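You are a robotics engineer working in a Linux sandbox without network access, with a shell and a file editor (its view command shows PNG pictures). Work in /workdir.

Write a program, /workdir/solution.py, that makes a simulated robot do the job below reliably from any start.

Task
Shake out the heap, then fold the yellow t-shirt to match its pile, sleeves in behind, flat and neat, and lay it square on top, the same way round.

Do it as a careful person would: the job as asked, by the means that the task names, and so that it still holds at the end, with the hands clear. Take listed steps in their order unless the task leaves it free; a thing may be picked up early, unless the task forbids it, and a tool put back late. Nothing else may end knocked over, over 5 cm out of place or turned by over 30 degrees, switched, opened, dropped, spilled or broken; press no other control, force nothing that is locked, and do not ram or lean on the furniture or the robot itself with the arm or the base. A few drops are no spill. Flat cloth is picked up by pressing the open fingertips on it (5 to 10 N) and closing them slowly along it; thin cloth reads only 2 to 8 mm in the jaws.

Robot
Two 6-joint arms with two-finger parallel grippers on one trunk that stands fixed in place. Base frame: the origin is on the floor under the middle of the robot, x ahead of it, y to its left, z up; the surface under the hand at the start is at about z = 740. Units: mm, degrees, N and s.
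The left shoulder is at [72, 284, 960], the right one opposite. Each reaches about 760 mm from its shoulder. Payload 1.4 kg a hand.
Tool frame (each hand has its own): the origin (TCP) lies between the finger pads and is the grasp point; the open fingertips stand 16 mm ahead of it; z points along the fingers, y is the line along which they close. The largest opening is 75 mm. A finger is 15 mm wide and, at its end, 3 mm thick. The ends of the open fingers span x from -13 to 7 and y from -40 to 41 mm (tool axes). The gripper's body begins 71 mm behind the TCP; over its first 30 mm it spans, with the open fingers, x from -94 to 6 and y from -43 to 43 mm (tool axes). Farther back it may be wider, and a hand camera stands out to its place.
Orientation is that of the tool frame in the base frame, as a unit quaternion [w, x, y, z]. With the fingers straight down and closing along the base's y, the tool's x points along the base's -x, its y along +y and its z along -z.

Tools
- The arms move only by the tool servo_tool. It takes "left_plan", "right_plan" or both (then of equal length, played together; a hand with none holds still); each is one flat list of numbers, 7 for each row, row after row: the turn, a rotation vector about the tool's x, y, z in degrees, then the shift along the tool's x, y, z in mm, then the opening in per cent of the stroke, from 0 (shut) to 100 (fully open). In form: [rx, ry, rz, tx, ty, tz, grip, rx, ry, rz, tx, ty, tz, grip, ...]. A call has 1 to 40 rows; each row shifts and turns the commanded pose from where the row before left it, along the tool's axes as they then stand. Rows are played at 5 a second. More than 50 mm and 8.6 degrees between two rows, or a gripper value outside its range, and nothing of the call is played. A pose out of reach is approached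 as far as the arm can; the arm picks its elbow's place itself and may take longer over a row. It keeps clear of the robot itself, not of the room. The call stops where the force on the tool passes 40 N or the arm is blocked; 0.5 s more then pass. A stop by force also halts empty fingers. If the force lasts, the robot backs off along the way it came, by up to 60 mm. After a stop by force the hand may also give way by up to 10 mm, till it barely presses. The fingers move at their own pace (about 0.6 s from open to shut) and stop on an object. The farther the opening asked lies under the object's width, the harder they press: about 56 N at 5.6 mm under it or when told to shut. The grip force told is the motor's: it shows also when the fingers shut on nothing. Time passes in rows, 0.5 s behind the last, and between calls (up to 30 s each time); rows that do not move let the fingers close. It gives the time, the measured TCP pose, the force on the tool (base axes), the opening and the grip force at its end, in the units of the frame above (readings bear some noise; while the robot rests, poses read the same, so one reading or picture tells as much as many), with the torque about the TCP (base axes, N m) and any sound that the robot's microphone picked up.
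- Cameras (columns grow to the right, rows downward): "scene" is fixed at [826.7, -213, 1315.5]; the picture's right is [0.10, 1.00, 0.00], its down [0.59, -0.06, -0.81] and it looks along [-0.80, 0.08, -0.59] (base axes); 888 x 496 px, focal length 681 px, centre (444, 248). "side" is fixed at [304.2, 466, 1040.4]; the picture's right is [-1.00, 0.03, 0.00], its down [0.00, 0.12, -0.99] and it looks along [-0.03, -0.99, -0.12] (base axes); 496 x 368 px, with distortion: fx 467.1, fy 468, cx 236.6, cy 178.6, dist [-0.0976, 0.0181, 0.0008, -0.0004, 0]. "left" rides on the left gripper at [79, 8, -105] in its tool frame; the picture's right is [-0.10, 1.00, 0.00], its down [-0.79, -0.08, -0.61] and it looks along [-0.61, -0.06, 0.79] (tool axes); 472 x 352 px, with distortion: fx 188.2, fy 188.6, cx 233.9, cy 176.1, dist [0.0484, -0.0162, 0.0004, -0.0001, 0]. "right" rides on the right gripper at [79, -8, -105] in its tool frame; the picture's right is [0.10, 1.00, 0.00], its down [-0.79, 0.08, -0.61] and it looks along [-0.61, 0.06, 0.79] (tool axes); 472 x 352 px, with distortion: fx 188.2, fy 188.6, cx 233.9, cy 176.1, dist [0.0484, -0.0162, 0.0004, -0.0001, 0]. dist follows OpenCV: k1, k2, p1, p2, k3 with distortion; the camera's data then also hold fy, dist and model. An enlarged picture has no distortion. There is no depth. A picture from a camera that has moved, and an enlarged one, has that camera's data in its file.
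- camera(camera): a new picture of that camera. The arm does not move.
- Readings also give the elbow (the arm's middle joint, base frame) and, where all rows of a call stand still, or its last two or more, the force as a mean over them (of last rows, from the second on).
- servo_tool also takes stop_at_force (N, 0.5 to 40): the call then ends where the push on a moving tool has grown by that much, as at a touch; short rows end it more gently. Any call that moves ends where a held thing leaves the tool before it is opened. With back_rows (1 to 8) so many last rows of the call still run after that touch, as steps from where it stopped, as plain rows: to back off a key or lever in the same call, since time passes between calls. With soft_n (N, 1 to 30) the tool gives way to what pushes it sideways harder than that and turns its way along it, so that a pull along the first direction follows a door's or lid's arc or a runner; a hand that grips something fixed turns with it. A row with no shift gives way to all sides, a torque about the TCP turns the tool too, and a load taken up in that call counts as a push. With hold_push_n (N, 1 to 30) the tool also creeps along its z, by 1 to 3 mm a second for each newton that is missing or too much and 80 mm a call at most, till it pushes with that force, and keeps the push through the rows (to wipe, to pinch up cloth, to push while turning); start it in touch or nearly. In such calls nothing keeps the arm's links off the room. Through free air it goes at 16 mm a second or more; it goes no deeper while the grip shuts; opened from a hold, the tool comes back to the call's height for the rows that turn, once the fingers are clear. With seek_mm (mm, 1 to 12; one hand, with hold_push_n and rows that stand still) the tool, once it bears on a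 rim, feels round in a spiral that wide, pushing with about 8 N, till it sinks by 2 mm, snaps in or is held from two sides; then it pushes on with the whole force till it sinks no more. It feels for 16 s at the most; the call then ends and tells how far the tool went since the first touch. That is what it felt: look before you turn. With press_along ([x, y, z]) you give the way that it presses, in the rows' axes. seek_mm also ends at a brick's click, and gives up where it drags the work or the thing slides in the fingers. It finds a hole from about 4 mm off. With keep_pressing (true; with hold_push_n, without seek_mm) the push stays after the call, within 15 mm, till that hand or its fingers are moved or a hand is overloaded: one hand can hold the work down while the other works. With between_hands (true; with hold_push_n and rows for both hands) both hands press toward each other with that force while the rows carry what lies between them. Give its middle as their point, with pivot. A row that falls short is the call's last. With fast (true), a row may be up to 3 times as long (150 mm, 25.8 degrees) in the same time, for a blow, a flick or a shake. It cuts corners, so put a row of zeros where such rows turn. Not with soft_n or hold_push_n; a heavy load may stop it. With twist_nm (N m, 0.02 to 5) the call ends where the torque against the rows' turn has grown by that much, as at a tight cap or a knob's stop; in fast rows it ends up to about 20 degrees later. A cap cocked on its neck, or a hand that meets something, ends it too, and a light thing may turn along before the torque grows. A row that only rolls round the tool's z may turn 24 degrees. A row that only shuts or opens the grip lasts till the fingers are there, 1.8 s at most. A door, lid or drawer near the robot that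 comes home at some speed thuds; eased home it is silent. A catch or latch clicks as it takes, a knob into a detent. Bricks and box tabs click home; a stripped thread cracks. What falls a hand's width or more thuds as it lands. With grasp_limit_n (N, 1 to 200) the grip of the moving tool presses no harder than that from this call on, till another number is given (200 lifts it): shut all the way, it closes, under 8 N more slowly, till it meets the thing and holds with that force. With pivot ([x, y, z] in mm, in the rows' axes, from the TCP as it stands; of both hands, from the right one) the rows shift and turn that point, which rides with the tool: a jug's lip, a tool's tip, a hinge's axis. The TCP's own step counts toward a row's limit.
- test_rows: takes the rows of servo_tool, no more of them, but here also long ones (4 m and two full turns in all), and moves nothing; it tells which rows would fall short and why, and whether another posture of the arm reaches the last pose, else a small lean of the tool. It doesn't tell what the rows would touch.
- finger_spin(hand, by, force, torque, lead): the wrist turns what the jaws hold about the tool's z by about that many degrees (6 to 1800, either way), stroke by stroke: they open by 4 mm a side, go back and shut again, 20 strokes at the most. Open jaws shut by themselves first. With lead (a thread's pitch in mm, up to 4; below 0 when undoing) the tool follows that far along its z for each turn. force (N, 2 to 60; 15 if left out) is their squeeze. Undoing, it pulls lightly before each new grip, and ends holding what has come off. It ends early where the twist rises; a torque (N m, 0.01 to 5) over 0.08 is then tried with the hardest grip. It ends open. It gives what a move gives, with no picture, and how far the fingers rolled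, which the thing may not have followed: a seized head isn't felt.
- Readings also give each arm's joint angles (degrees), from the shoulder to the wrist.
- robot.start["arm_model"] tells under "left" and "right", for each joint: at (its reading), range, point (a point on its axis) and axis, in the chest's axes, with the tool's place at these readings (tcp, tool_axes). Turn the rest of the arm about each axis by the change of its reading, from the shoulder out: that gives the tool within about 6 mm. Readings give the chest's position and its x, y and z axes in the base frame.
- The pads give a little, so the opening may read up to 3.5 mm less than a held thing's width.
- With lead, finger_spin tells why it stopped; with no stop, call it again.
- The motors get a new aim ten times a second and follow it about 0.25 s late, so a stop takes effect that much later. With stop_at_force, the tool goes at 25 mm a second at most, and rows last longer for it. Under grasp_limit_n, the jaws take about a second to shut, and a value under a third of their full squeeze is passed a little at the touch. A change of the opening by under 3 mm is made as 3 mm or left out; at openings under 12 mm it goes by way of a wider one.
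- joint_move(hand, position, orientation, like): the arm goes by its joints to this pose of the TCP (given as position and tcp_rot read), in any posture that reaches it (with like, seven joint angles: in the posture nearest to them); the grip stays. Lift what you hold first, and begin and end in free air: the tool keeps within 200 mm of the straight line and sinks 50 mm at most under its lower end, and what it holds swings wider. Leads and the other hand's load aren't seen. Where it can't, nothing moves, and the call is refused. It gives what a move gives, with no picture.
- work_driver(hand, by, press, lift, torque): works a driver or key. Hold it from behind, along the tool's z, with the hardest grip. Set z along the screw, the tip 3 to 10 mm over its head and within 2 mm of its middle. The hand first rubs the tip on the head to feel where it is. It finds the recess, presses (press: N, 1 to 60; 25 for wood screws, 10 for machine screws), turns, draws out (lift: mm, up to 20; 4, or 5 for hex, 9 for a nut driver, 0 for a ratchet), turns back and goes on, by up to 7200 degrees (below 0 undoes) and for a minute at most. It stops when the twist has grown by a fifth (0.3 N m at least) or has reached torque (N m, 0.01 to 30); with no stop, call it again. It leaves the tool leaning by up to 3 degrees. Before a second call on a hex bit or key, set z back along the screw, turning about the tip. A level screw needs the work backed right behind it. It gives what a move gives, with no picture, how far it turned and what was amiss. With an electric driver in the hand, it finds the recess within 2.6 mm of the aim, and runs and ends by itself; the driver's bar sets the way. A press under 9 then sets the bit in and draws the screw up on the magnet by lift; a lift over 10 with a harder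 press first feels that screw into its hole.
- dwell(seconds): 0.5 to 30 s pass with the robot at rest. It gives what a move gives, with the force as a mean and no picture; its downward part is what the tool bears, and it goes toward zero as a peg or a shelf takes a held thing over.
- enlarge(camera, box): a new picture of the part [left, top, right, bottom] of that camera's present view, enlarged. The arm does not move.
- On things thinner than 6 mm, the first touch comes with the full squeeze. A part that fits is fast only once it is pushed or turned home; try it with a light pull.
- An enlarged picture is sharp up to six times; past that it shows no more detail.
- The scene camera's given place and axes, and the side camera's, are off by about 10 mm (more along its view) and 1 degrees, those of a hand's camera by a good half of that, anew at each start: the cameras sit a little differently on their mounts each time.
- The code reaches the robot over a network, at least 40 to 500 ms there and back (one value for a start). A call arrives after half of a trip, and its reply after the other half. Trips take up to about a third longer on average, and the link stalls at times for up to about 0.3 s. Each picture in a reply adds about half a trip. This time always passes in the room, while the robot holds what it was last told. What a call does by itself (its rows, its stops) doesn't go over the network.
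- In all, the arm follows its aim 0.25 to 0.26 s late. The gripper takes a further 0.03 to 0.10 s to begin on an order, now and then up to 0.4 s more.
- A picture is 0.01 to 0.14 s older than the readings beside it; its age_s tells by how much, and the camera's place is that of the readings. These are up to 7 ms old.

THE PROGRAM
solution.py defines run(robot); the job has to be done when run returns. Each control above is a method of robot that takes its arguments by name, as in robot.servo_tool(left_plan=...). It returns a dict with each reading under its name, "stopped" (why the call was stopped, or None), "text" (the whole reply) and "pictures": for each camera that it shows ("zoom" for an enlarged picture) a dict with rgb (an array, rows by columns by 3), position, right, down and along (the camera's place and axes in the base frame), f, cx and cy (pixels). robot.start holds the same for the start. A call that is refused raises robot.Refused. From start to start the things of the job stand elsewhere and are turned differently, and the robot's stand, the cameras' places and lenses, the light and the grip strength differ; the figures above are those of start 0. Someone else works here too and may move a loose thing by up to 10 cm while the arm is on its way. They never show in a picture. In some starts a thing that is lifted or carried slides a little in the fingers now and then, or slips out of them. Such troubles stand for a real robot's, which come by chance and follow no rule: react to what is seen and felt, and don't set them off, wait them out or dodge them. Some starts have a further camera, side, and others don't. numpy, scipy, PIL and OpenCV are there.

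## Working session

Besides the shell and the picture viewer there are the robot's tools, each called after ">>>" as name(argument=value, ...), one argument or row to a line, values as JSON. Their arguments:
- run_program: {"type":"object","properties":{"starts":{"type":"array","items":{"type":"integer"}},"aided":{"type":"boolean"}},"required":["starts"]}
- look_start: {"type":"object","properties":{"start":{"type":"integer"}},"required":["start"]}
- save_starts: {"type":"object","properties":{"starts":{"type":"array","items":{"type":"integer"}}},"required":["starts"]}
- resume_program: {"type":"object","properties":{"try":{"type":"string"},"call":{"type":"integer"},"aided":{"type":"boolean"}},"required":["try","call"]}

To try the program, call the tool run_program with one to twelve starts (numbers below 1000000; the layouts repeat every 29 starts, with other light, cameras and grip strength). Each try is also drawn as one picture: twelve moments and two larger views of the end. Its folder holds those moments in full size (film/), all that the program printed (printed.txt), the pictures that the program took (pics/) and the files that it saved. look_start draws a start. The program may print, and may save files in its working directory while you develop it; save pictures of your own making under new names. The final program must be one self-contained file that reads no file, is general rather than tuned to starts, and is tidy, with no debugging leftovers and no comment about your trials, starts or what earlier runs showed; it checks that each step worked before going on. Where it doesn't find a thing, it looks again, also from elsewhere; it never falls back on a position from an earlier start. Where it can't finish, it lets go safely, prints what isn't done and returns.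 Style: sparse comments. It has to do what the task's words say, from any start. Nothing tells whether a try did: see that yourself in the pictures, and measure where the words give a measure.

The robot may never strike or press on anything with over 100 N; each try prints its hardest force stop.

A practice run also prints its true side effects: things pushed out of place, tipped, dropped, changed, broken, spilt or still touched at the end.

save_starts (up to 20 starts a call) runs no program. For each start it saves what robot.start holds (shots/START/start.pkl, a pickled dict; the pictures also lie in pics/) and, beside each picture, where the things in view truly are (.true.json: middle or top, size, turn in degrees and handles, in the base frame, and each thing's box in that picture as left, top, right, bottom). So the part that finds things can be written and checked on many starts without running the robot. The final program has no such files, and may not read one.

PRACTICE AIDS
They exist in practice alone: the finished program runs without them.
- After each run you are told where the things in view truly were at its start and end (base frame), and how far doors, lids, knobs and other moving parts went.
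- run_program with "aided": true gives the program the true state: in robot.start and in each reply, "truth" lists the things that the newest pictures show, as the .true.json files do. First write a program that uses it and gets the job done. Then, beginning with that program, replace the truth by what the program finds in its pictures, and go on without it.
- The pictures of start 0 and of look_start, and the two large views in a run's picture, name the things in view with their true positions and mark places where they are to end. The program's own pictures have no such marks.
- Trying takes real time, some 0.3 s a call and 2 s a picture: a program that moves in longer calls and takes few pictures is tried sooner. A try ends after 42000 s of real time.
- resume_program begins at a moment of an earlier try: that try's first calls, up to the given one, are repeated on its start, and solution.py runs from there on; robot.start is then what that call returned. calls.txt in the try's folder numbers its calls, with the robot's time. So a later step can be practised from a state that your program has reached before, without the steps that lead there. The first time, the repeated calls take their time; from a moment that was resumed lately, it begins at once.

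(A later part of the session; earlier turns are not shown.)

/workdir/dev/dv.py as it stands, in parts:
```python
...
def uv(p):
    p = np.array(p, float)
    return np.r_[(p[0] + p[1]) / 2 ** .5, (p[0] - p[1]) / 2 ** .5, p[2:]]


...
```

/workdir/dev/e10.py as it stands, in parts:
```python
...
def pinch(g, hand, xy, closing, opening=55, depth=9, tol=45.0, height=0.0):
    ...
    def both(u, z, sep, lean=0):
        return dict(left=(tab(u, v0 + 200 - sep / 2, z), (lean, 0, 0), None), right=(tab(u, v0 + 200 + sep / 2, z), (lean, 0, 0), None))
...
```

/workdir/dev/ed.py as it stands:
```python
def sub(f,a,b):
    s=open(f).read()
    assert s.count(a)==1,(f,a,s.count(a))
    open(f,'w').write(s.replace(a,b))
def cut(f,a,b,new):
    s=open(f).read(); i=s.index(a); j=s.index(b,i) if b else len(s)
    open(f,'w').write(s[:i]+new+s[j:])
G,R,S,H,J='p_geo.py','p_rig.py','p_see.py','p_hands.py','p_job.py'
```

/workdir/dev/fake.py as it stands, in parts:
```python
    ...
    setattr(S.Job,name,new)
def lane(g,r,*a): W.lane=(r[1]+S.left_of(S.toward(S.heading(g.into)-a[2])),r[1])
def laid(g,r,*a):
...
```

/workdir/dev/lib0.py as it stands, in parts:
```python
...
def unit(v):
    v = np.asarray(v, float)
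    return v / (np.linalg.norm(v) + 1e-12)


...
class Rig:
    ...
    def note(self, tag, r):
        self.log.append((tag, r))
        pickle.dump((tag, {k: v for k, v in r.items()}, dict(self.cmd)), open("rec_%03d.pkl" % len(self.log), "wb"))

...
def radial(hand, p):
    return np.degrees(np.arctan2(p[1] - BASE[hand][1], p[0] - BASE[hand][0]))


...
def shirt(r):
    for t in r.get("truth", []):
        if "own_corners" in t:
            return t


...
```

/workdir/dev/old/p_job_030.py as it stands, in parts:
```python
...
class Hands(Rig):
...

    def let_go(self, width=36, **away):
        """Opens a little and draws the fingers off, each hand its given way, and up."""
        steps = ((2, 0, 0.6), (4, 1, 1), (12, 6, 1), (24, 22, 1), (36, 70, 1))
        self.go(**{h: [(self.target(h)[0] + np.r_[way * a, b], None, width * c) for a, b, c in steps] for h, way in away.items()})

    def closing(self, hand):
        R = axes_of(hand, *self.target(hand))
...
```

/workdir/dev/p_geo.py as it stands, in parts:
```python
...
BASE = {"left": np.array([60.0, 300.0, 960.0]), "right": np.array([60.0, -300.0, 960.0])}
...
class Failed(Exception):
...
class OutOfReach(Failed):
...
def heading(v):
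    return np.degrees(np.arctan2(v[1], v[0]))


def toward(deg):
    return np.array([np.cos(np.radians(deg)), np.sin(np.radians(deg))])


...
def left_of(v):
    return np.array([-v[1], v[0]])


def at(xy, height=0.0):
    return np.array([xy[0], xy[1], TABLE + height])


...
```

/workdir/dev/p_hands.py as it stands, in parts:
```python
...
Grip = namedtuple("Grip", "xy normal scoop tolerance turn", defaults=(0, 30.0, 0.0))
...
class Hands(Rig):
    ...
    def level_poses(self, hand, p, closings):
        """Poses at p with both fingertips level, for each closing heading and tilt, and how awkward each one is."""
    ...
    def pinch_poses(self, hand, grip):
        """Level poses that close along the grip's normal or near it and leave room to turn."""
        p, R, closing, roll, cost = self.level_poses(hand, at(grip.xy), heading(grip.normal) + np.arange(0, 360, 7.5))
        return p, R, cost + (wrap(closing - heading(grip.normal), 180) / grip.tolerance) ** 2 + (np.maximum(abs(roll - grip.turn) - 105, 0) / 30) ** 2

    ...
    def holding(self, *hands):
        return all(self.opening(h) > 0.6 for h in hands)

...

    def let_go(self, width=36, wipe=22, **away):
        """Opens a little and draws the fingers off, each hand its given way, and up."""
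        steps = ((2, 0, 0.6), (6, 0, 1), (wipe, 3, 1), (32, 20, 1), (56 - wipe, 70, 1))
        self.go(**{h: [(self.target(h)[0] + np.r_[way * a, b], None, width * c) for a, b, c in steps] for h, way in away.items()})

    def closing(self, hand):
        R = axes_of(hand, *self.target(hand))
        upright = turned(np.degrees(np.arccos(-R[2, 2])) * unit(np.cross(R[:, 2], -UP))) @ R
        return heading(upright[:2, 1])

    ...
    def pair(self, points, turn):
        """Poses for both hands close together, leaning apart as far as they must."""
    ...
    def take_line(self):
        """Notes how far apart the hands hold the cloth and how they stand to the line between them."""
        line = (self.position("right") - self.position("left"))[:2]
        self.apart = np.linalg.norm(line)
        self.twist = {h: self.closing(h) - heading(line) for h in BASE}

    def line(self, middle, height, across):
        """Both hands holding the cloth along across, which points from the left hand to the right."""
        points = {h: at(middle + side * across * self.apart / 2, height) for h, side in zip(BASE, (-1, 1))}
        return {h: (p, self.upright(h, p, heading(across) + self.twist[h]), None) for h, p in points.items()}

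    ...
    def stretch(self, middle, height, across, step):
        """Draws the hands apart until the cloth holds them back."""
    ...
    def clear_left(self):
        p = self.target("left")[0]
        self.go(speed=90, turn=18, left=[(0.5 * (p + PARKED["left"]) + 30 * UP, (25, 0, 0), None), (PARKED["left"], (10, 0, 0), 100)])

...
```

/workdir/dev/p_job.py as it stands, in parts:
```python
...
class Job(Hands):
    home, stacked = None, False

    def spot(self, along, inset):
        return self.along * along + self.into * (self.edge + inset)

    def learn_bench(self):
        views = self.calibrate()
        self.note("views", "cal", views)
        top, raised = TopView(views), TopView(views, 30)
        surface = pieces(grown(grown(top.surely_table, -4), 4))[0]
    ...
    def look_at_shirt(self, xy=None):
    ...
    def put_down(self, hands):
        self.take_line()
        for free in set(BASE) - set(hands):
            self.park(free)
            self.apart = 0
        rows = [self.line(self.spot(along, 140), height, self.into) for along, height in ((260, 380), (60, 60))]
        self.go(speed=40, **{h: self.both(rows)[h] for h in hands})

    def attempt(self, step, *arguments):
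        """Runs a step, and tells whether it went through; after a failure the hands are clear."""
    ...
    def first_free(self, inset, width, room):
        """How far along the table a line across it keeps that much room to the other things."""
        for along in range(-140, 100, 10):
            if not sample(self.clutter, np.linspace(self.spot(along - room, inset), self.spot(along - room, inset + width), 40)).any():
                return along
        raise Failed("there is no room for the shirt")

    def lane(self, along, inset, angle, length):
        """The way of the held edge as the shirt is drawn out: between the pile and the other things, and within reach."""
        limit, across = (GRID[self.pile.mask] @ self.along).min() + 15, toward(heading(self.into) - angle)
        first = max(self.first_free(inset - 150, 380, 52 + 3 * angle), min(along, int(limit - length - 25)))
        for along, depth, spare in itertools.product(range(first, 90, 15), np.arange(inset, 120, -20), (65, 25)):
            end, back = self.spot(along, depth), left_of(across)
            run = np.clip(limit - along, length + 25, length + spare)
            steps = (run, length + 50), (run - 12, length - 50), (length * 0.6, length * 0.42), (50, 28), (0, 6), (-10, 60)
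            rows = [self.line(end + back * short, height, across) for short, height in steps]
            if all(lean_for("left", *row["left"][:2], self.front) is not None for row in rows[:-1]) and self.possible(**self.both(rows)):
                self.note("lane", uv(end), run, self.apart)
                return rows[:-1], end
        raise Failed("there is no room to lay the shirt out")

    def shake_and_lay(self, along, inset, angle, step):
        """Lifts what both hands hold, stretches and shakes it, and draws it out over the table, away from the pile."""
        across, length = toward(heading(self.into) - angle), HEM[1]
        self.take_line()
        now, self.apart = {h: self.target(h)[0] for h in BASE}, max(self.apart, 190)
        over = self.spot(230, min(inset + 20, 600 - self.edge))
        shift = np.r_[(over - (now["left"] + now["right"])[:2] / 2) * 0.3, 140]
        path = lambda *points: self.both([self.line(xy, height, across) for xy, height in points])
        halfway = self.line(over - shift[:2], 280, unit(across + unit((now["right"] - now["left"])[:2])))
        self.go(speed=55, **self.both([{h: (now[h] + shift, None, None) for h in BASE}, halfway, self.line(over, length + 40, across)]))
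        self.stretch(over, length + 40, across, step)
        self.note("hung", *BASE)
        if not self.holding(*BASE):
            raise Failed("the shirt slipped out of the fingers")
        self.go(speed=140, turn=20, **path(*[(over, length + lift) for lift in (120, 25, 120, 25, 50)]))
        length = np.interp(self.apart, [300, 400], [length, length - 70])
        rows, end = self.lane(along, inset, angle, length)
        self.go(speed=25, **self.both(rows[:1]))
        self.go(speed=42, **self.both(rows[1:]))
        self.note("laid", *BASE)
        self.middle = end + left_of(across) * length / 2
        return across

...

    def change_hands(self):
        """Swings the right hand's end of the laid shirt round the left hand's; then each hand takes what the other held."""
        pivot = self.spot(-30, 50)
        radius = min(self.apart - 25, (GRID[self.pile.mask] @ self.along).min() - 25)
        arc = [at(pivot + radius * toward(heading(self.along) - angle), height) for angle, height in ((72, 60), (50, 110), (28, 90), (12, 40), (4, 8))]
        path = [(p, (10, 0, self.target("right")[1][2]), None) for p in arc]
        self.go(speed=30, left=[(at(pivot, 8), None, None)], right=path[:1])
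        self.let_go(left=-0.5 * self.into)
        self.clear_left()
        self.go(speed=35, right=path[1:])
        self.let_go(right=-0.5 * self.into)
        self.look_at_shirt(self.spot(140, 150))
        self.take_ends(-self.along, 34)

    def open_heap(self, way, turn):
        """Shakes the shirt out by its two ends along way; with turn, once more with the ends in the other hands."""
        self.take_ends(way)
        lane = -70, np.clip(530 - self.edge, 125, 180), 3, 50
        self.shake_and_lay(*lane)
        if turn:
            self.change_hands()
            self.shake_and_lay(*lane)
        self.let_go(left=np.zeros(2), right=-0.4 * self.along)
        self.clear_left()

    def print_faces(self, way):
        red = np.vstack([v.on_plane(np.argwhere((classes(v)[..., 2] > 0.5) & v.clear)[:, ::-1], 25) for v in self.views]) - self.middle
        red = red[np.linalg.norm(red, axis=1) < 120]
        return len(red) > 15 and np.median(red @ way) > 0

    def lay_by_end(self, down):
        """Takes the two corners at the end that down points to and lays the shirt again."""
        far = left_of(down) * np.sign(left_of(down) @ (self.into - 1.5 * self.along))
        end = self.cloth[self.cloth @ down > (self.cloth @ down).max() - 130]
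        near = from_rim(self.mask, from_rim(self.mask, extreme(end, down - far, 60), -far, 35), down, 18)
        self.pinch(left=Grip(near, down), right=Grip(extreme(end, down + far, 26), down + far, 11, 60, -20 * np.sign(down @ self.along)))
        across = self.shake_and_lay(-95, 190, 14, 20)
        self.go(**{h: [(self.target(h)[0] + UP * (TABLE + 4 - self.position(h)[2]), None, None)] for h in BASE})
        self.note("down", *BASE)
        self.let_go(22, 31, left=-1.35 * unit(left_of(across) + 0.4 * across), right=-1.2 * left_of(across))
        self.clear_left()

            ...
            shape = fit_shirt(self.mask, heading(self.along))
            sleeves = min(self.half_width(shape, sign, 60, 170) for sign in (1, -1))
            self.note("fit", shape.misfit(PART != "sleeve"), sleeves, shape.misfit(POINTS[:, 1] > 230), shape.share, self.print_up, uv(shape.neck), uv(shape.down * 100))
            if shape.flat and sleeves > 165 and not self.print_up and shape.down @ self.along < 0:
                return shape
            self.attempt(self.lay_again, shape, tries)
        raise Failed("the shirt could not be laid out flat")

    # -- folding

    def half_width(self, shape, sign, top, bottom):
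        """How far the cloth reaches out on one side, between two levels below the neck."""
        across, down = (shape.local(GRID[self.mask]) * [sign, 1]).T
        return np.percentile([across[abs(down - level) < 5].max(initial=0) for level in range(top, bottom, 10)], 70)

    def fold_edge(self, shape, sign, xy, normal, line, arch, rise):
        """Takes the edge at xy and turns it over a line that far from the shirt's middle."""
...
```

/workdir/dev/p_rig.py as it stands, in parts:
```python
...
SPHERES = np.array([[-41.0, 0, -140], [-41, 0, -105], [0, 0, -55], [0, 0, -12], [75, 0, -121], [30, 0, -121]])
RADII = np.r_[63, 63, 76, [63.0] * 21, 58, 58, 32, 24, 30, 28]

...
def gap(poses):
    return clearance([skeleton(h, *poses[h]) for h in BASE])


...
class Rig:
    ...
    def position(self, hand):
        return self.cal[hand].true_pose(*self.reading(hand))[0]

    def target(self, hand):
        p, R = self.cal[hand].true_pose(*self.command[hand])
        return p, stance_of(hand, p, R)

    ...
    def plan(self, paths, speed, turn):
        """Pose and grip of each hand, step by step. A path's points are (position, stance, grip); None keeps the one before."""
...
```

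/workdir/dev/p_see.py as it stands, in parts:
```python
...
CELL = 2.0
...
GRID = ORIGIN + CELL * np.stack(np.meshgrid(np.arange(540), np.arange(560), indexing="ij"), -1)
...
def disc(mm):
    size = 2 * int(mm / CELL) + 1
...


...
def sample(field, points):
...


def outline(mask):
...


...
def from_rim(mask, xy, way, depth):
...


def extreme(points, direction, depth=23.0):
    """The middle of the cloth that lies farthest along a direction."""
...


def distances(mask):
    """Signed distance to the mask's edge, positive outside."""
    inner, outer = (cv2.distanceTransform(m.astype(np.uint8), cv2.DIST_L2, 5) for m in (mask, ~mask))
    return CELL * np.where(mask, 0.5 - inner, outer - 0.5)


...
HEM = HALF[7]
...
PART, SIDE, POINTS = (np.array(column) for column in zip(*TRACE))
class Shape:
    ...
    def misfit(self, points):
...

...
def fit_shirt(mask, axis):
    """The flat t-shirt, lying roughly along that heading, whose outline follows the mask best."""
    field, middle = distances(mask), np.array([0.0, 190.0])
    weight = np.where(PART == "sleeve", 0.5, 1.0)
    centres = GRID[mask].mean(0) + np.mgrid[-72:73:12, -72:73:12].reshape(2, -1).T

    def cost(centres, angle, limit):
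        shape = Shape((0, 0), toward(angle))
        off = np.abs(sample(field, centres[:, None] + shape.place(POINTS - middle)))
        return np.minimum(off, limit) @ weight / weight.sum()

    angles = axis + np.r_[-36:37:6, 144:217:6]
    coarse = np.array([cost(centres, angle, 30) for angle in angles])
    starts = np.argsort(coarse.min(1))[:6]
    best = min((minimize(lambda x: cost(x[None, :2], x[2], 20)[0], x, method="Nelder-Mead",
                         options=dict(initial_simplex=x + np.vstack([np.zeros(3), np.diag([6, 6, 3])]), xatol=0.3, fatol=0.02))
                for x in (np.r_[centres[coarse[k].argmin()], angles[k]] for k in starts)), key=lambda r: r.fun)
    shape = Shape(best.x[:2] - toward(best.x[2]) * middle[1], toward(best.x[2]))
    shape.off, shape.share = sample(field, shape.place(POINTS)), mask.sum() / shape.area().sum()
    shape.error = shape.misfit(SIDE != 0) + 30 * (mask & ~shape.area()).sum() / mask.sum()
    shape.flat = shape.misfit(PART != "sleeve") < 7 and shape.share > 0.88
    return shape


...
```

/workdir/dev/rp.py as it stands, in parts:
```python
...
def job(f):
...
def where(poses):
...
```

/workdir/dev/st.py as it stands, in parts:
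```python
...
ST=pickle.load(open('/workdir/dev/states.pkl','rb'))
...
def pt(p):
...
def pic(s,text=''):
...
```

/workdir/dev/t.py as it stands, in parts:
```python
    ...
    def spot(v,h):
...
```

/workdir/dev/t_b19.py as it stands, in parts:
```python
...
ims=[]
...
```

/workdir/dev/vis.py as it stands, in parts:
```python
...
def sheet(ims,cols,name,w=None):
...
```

View /workdir/v/a.jpg

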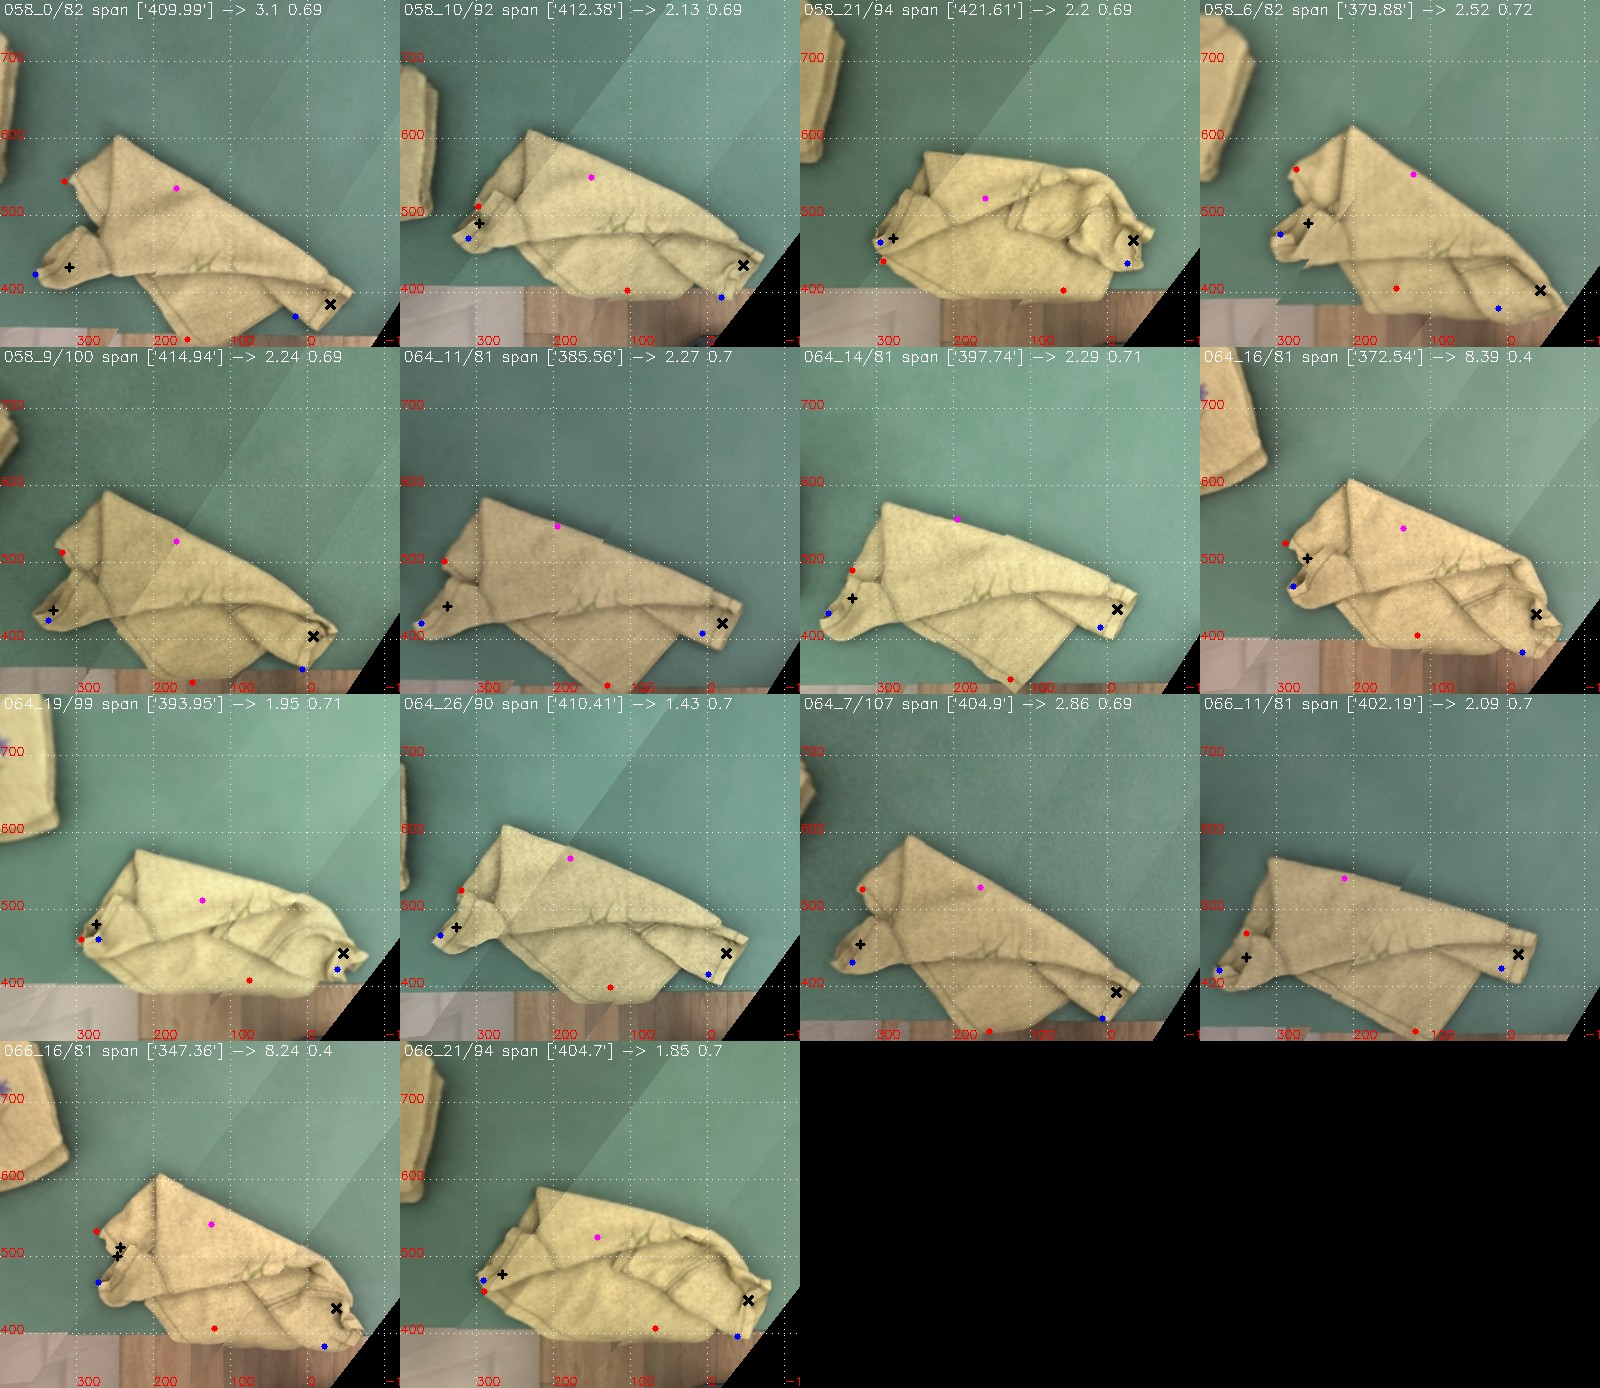

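```bash
cd /workdir/dev && cat > x1.py <<'E'
from ed import *
sub(R,"RADII = np.r_[63, 63, 76,","RADII = np.r_[63, 63, 92,")
sub(S,'''def distances(mask):''','''def cap(points, tip, depth):
    """The middle of the cloth that lies nearest to a tip."""
    away = np.linalg.norm(points - tip, axis=1)
    return points[away < away.min() + depth].mean(0)


def tip_pairs(mask, lowest):
    """Pairs of corners of a crumpled shirt. Two sleeves, or both ends of the hem, cost least: no armpit or long crease parts them."""
    rim = outline(mask)[::3]
    fill = sample(ndimage.gaussian_filter(mask.astype(np.float32), 36 / CELL), rim)
    tips = np.nonzero((fill <= np.where(cdist(rim, rim) < 90, fill, 1).min(1)) & (fill < 0.38))[0]
    for a, b in itertools.permutations(tips, 2):
        arc = (a + np.arange((b - a) % len(rim) + 1)) % len(rim)
        hull, length = cv2.convexHull(rim[arc].astype(np.float32)), np.linalg.norm(rim[b] - rim[a])
        outward = left_of(unit(rim[b] - rim[a]))
        notch = max(cv2.pointPolygonTest(cv2.convexHull(np.vstack([hull[:, 0], hull[:, 0] - 500 * outward]).astype(np.float32)), tuple(p), True) for p in rim[arc])
        crease = length > 320 and ((rim[arc] - rim[a]) @ outward).max() < 30
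        blunt = np.maximum(fill[[a, b]] - 0.3, 0).sum() + np.maximum(0.35 - fill[np.intersect1d(arc[1:-1], tips)], 0).sum()
        if length > 150:
            yield notch / 16 + 2 * crease + 35 * blunt - 1.5 * outward @ lowest, rim[[a, b]]


def distances(mask):''')
cut(H,"    def let_go(","    def closing(",'''    def let_go(self, width=36, **away):
        """Opens a little and draws the fingers off, each hand its given way, and up."""
        steps = ((2, 0, 0.6), (6, 0, 1), (22, 3, 1), (32, 20, 1), (34, 70, 1))
        self.go(**{h: [(self.target(h)[0] + np.r_[way * a, b], None, width * c) for a, b, c in steps] for h, way in away.items()})

''')
sub(H,'''        p, R, closing, roll, cost = self.level_poses(hand, at(grip.xy), heading''','''        xy = grip.xy + self.front[:2] * max(0, self.front[2] + 18 - grip.xy @ self.front[:2])
        p, R, closing, roll, cost = self.level_poses(hand, at(xy), heading''')
sub(J,"((260, 380), (60, 60))","((230, 470), (40, 170), (-30, 40))")
cut(J,"    def lane(","        first = max(",'''    def lane(self):
        """The way of the held edge as the shirt is drawn out: between the pile and the other things, and within reach."""
        wide = np.interp(self.apart, [300, 380], [0, 1])
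        along, inset, angle, length = -95 + 25 * wide, 190 - np.clip(self.edge - 340, 10, 65) * wide, 14 - 11 * wide, HEM[1] - 68 * wide
        limit, across = (GRID[self.pile.mask] @ self.along).min() + 15, toward(heading(self.into) - angle)
''')
sub(J,"first = max(self.first_free(inset - 150, 380, 52 + 3 * angle), min(along, int(limit - length - 25)))","first = max(self.first_free(inset - 150, 380, 52 + 3 * angle), min(along, limit - length - 25))")
sub(J,"range(first, 90, 15)","np.arange(first, 90, 15)")
sub(J,'''                return rows[:-1], end
''','''                self.middle = end + back * length / 2
                return rows[:-1]
''')
cut(J,"    def shake_and_lay(","    def change_hands(",'''    def lift(self, over, height):
        """Raises what both hands hold; a left hand that stands under the right arm first draws back."""
        self.take_line()
        left, right = (self.target(h)[0] for h in BASE)
        self.apart, shift = max(self.apart, 190), np.r_[(over - (left + right)[:2] / 2) * 0.3, 140]
        low, halfway = (self.line(over - shift[:2], z, unit(self.into + unit((right - left)[:2]))) for z in (70, 280))
        straight = {"left": (left + shift, None, None), "right": (right + shift, None, None)}
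        rest = [halfway, self.line(over, height, self.into)]
        self.go(speed=55, **self.both([straight if self.possible(**self.both([straight, *rest])) else low, *rest]))

    def shake_and_lay(self, step):
        """Lifts what both hands hold, stretches and shakes it, and draws it out over the table, away from the pile."""
        over = self.spot(230, np.clip(555 - self.edge, 145, 200))
        self.lift(over, HEM[1] + 40)
        self.stretch(over, HEM[1] + 40, self.into, step)
        self.note("hung", *BASE)
        if not self.holding(*BASE):
            raise Failed("the shirt slipped out of the fingers")
        self.go(speed=140, turn=20, **self.both([self.line(over, HEM[1] + z, self.into) for z in (120, 25, 120, 25, 50)]))
        rows = self.lane()
        self.go(speed=25, **self.both(rows[:1]))
        self.go(speed=42, **self.both(rows[1:]))
        self.note("laid", *BASE)

    def leave_shirt(self):
        across = unit((self.position("right") - self.position("left"))[:2])
        self.let_go(left=-0.9 * unit(left_of(across) + 0.5 * across), right=-0.9 * left_of(across))
        self.clear_left()

    def take_ends(self, way, depth=23, forward=0.0):
        left, right = extreme(self.cloth, -way - forward * self.into, depth), extreme(self.cloth, way, depth)
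        self.pinch(left=Grip(left, toward(radial("left", left) + 90), 0, 25), right=Grip(right, way, 0, 45, -40))

''')
sub(J,"self.take_ends(-self.along, 34)","self.take_ends(-self.along, 34, 0.35)")
cut(J,"        lane = -70,","    def print_faces",'''        self.shake_and_lay(50)
        if turn:
            self.change_hands()
            self.shake_and_lay(50)
        self.let_go(left=np.zeros(2), right=-0.4 * self.along)
        self.clear_left()

''')
cut(J,"    def lay_by_end(","    # -- folding",'''    def take_corners(self, down):
        """Takes the two corners at the end that down points to."""
        far = -left_of(down)
        end = self.cloth[self.cloth @ down > (self.cloth @ down).max() - 130]
        near = from_rim(self.mask, from_rim(self.mask, extreme(end, down - far, 60), -far, 31), down, 17)
        self.pinch(left=Grip(near, down - 0.2 * far), right=Grip(extreme(end, down + far, 28), down + 0.35 * far, 11, 25, -20))

    def take_tips(self):
        """Takes the likeliest pair of tips that the hands reach; a little chance keeps a poor choice from repeating."""
        for _, tips in sorted(tip_pairs(self.mask, self.along), key=lambda pair: pair[0] + self.chance.random())[:4]:
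            left, right = sorted(tips, key=lambda tip: tip @ (self.into - 0.6 * self.along))
            first, second = cap(self.cloth, left, 46), cap(self.cloth, right, 36)
            with suppress(OutOfReach):
                return self.pinch(left=Grip(first, left - first, 0, 90), right=Grip(second, right - second, 11, 60, -20))
        raise OutOfReach("no two tips of the shirt are within reach")

    def lay_again(self, shape):
        """Lifts a heap by its two ends, an open shirt by the end that hung lowest, and a tangled one by two of its tips."""
        hem_first = shape.down @ self.along > 0.8 and shape.misfit(POINTS[:, 1] > 230) < 5
        neck_first = shape.down @ self.along < -0.8 and shape.error < 10 and shape.share > 0.8
        try:
            if shape.share < 0.3:
                return self.open_heap(unit(self.into - self.along), not self.print_faces(-self.along))
            if neck_first and self.print_up:
                return self.open_heap(shape.across, True)
            if hem_first or neck_first:
                self.take_corners(shape.down if hem_first else self.along)
            else:
                self.take_tips()
        except OutOfReach:
            way = self.spot(150, 100) - self.middle
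            return self.slide(self.middle, self.middle + unit(way) * np.clip(np.linalg.norm(way), 50, 150), heading(way) + 90, 0)
        self.shake_and_lay(20)
        self.leave_shirt()

    def flatten(self):
        """Lays the shirt out until it lies flat on its face, with its neck toward the pile."""
        for tries in range(24):
            self.look_at_shirt()
            shape = fit_shirt(self.mask, heading(self.along))
            sleeves = min(self.half_width(shape, sign, 60, 170) for sign in (1, -1))
            self.note("fit", shape.misfit(PART != "sleeve"), sleeves, shape.misfit(POINTS[:, 1] > 230), shape.share, self.print_up, uv(shape.neck), uv(shape.down * 100), shape.error)
            flat = shape.misfit(PART != "sleeve") < 6.5 + tries / 8 and shape.share > 0.88 and sleeves > 165
            if flat and not self.print_up and shape.down @ self.along < -0.8:
                return shape
            self.attempt(self.lay_again, shape)
        raise Failed("the shirt could not be laid out flat")

''')
sub(S,'''    shape.flat = shape.misfit(PART != "sleeve") < 7 and shape.share > 0.88
''','')
sub(J,"    home, stacked = None, False\n","    home, stacked, chance = None, False, np.random.default_rng(0)\n")
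E
python3 x1.py && cat > t_pair.py <<'E'
from st import *
from rp import job
import rp,time
log=[]
def go(g,speed=60.,turn=12.,guard=None,**paths):
    steps=g.rows(g.plan(paths,speed,turn))[0]
    log.append(min(rp.gap({**g.command,**{h:p for h,(p,_) in s.items()}}) for s in steps))
    for h,(p,gr) in steps[-1].items(): g.command[h],g.grip[h]=p,gr
J_=rp.Job; J_.go=go
got={}
def aim(g,h,p,z): g.shift[h]=np.zeros(2); got[h]=p; return p
J_.aim=aim; J_.press=lambda g,points,e:{h:0 for h in points}; J_.opening=lambda g,h:3; J_.position=lambda g,h:g.target(h)[0]
def possible(g,**paths):
    try: return min(rp.gap({h:p for h,(p,_) in s.items()}) for s in g.plan(paths,55,12))>0
    except Failed: return False
J_.possible=possible
def stop(*a): raise Failed('')
J_.stretch=stop
def slide(*a): raise Failed('SLIDE')
J_.slide=slide
def junk(s):
    a=s['a']; d=a.down@s['along']
    return a.share>=.3 and not (d>.8 and a.misfit(POINTS[:,1]>230)<5) and not (d<-.8 and a.error<10 and a.share>.8)
K=[k for k,s in ST.items() if junk(s)==(sys.argv[3]=='j') and s['a'].share>=.3]
print(len(K)); ims=[]
for k in K[int(sys.argv[1]):int(sys.argv[2])]:
    s=ST[k]; g=job(k); log.clear(); got.clear(); t=time.time()
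    if not hasattr(g,'cloth'): continue
    try: g.lay_again(s['a'])
    except Failed as e: why=str(e)[:12]
    im=pic(s,'%s %s %.0fs'%(why,' '.join('%.0f'%x for x in log[:1]+log[3:4]),time.time()-t))
    for i,(c,(a,b)) in enumerate(sorted(tip_pairs(s['mask'],s['along']),key=lambda p:p[0])[:3] if sys.argv[3]=='j' else []):
        cv2.line(im,pt(a),pt(b),[(0,255,0),(255,255,0),(255,128,0)][i],1); cv2.putText(im,'%.1f'%c,pt((a+b)/2),0,.4,(0,0,0),1)
    for h,p in got.items(): cv2.drawMarker(im,pt(p),(0,0,0),cv2.MARKER_CROSS if h=='left' else cv2.MARKER_TILTED_CROSS,11,2)
    ims.append(im)
sheet(ims,7,'a')
E
python3 t_pair.py 0 49 j
```

```text
111
```

View /workdir/v/a.jpg

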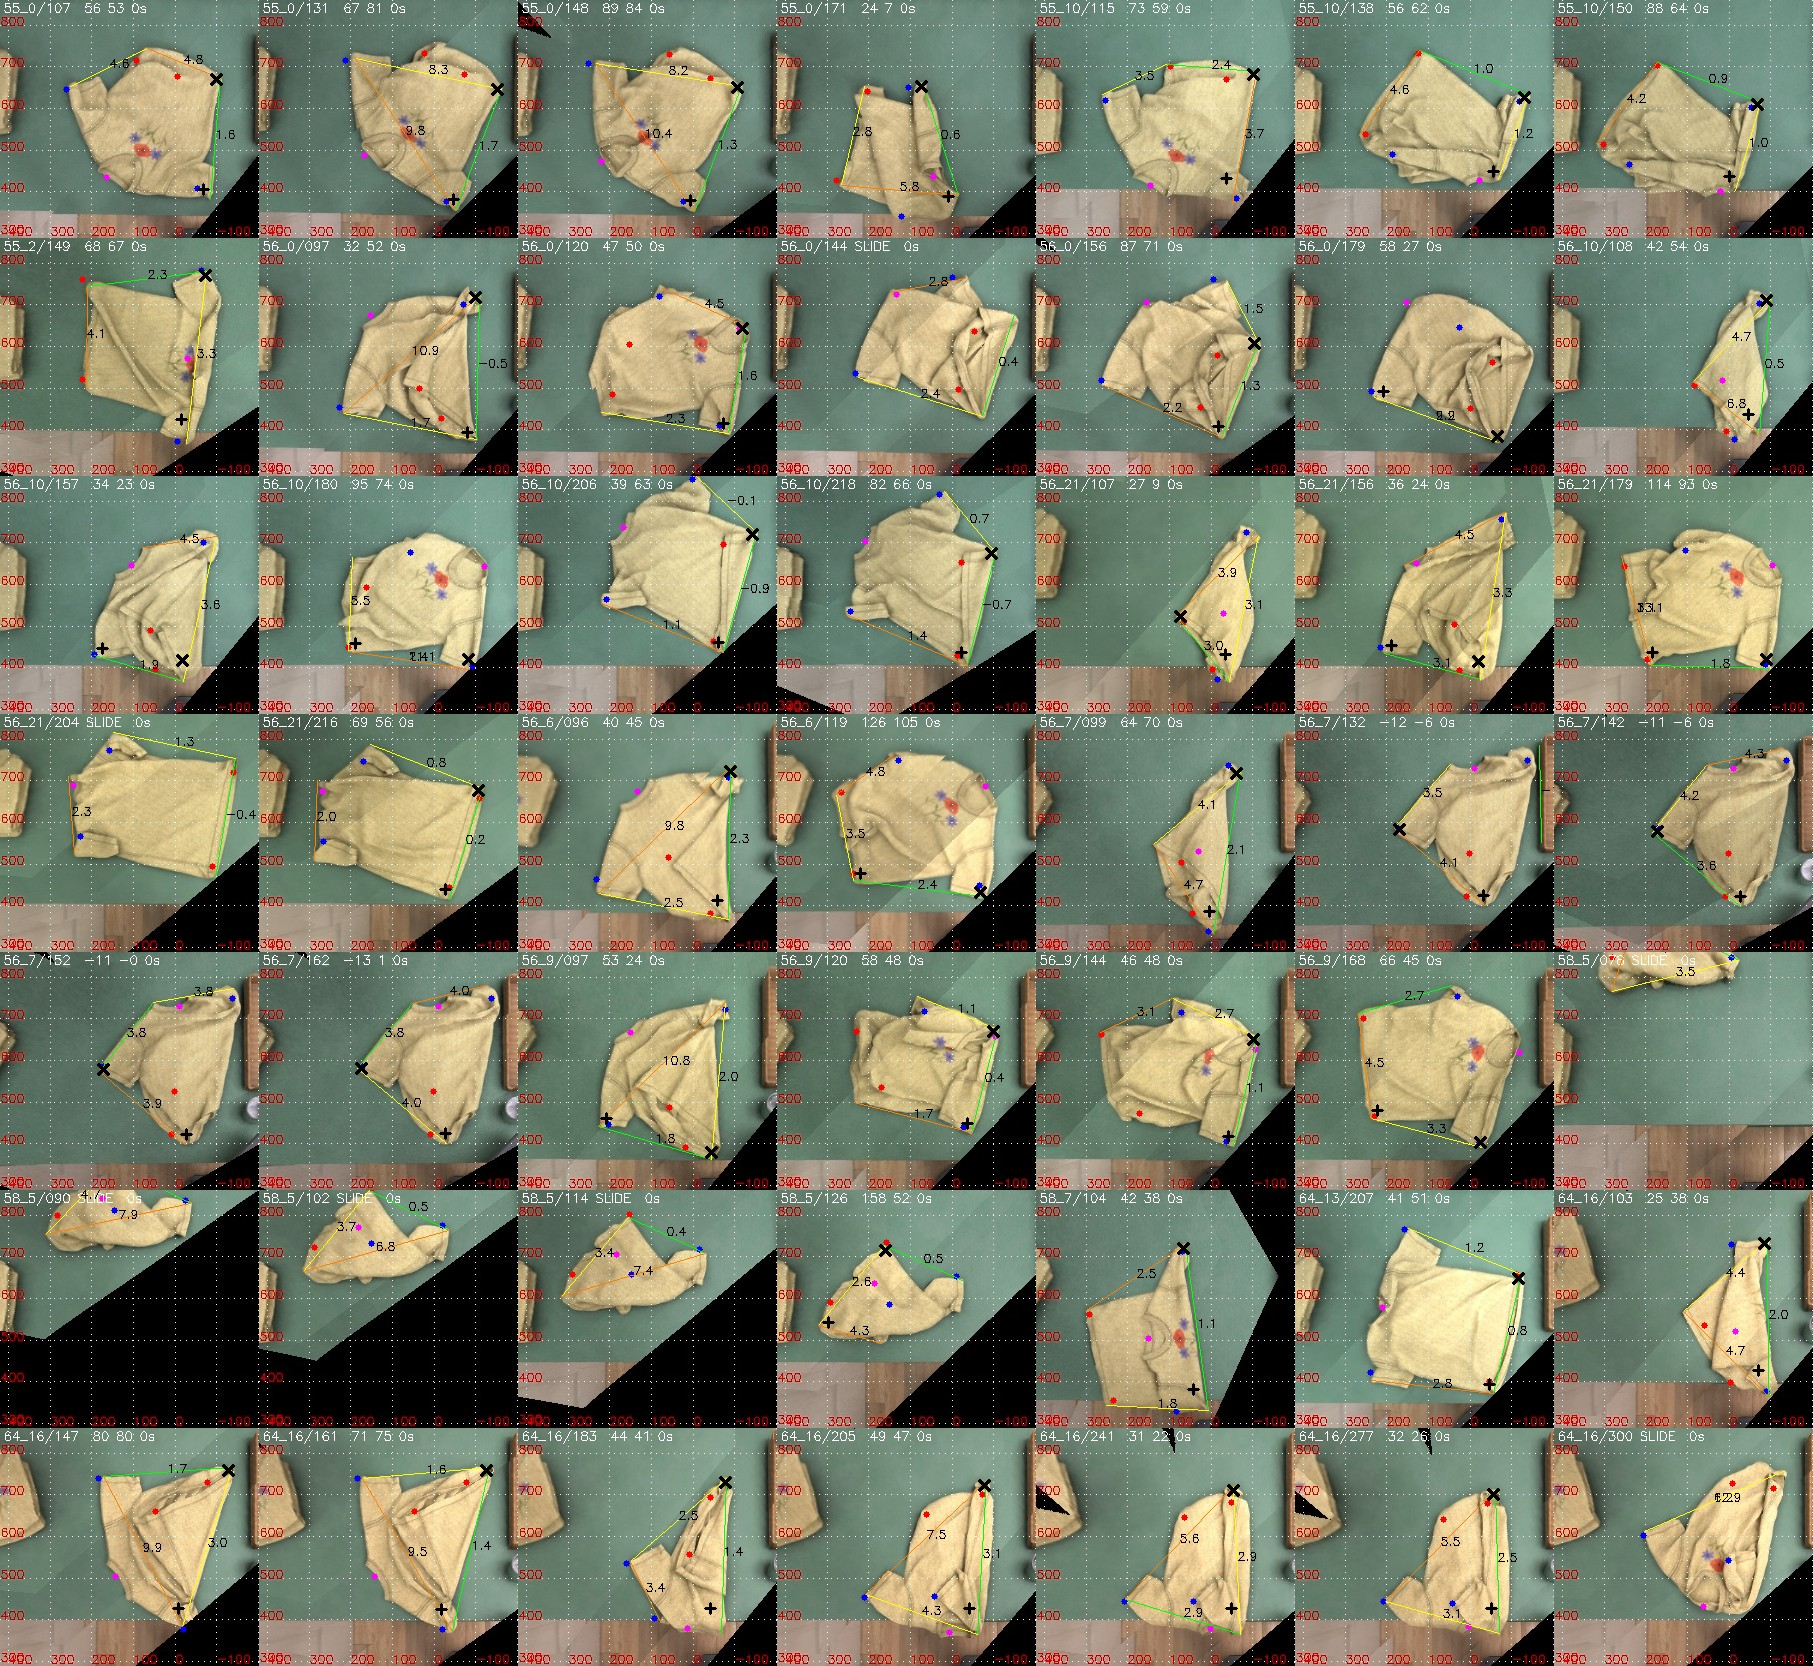

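```bash
cd /workdir/dev && python3 - <<'E'
from ed import *
cut(S,"def tip_pairs(","def distances(",'''def tip_pairs(mask, lowest):
    """Pairs of tips of a tangled shirt. Two sleeves, or both ends of the hem, cost least: no armpit or long crease parts them."""
    rim = outline(mask)[::3]
    fill = sample(cv2.filter2D(mask.astype(np.float32), -1, disc(65) / disc(65).sum()), rim) + np.linspace(0, 1e-3, len(rim))
    tips = np.nonzero((fill <= np.where(cdist(rim, rim) < 90, fill, 1).min(1)) & (fill < 0.39))[0]
    for a, b in itertools.permutations(tips, 2):
        arc = (a + np.arange((b - a) % len(rim) + 1)) % len(rim)
        length, outward = np.linalg.norm(rim[a] - rim[b]), left_of(unit(rim[a] - rim[b]))
        hull = cv2.convexHull(np.float32([*rim[arc], *(rim[arc] - 500 * outward)]))
        notch = max(cv2.pointPolygonTest(hull, tuple(p), True) for p in rim[arc])
        crease = length > 320 and ((rim[arc] - rim[a]) @ outward).max() < 30
        blunt, passed = np.maximum(fill[[a, b]] - 0.31, 0).sum(), np.maximum(0.35 - fill[np.intersect1d(arc[1:-1], tips)], 0).sum()
        if length > 150:
            yield min(notch / 16, 2.5) + 2 * crease + 35 * (blunt + passed) + 3 * max(0, -outward @ lowest) ** 2, rim[[a, b]]


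''')
E
python3 t_pair.py 0 49 j
```

```text
111
```

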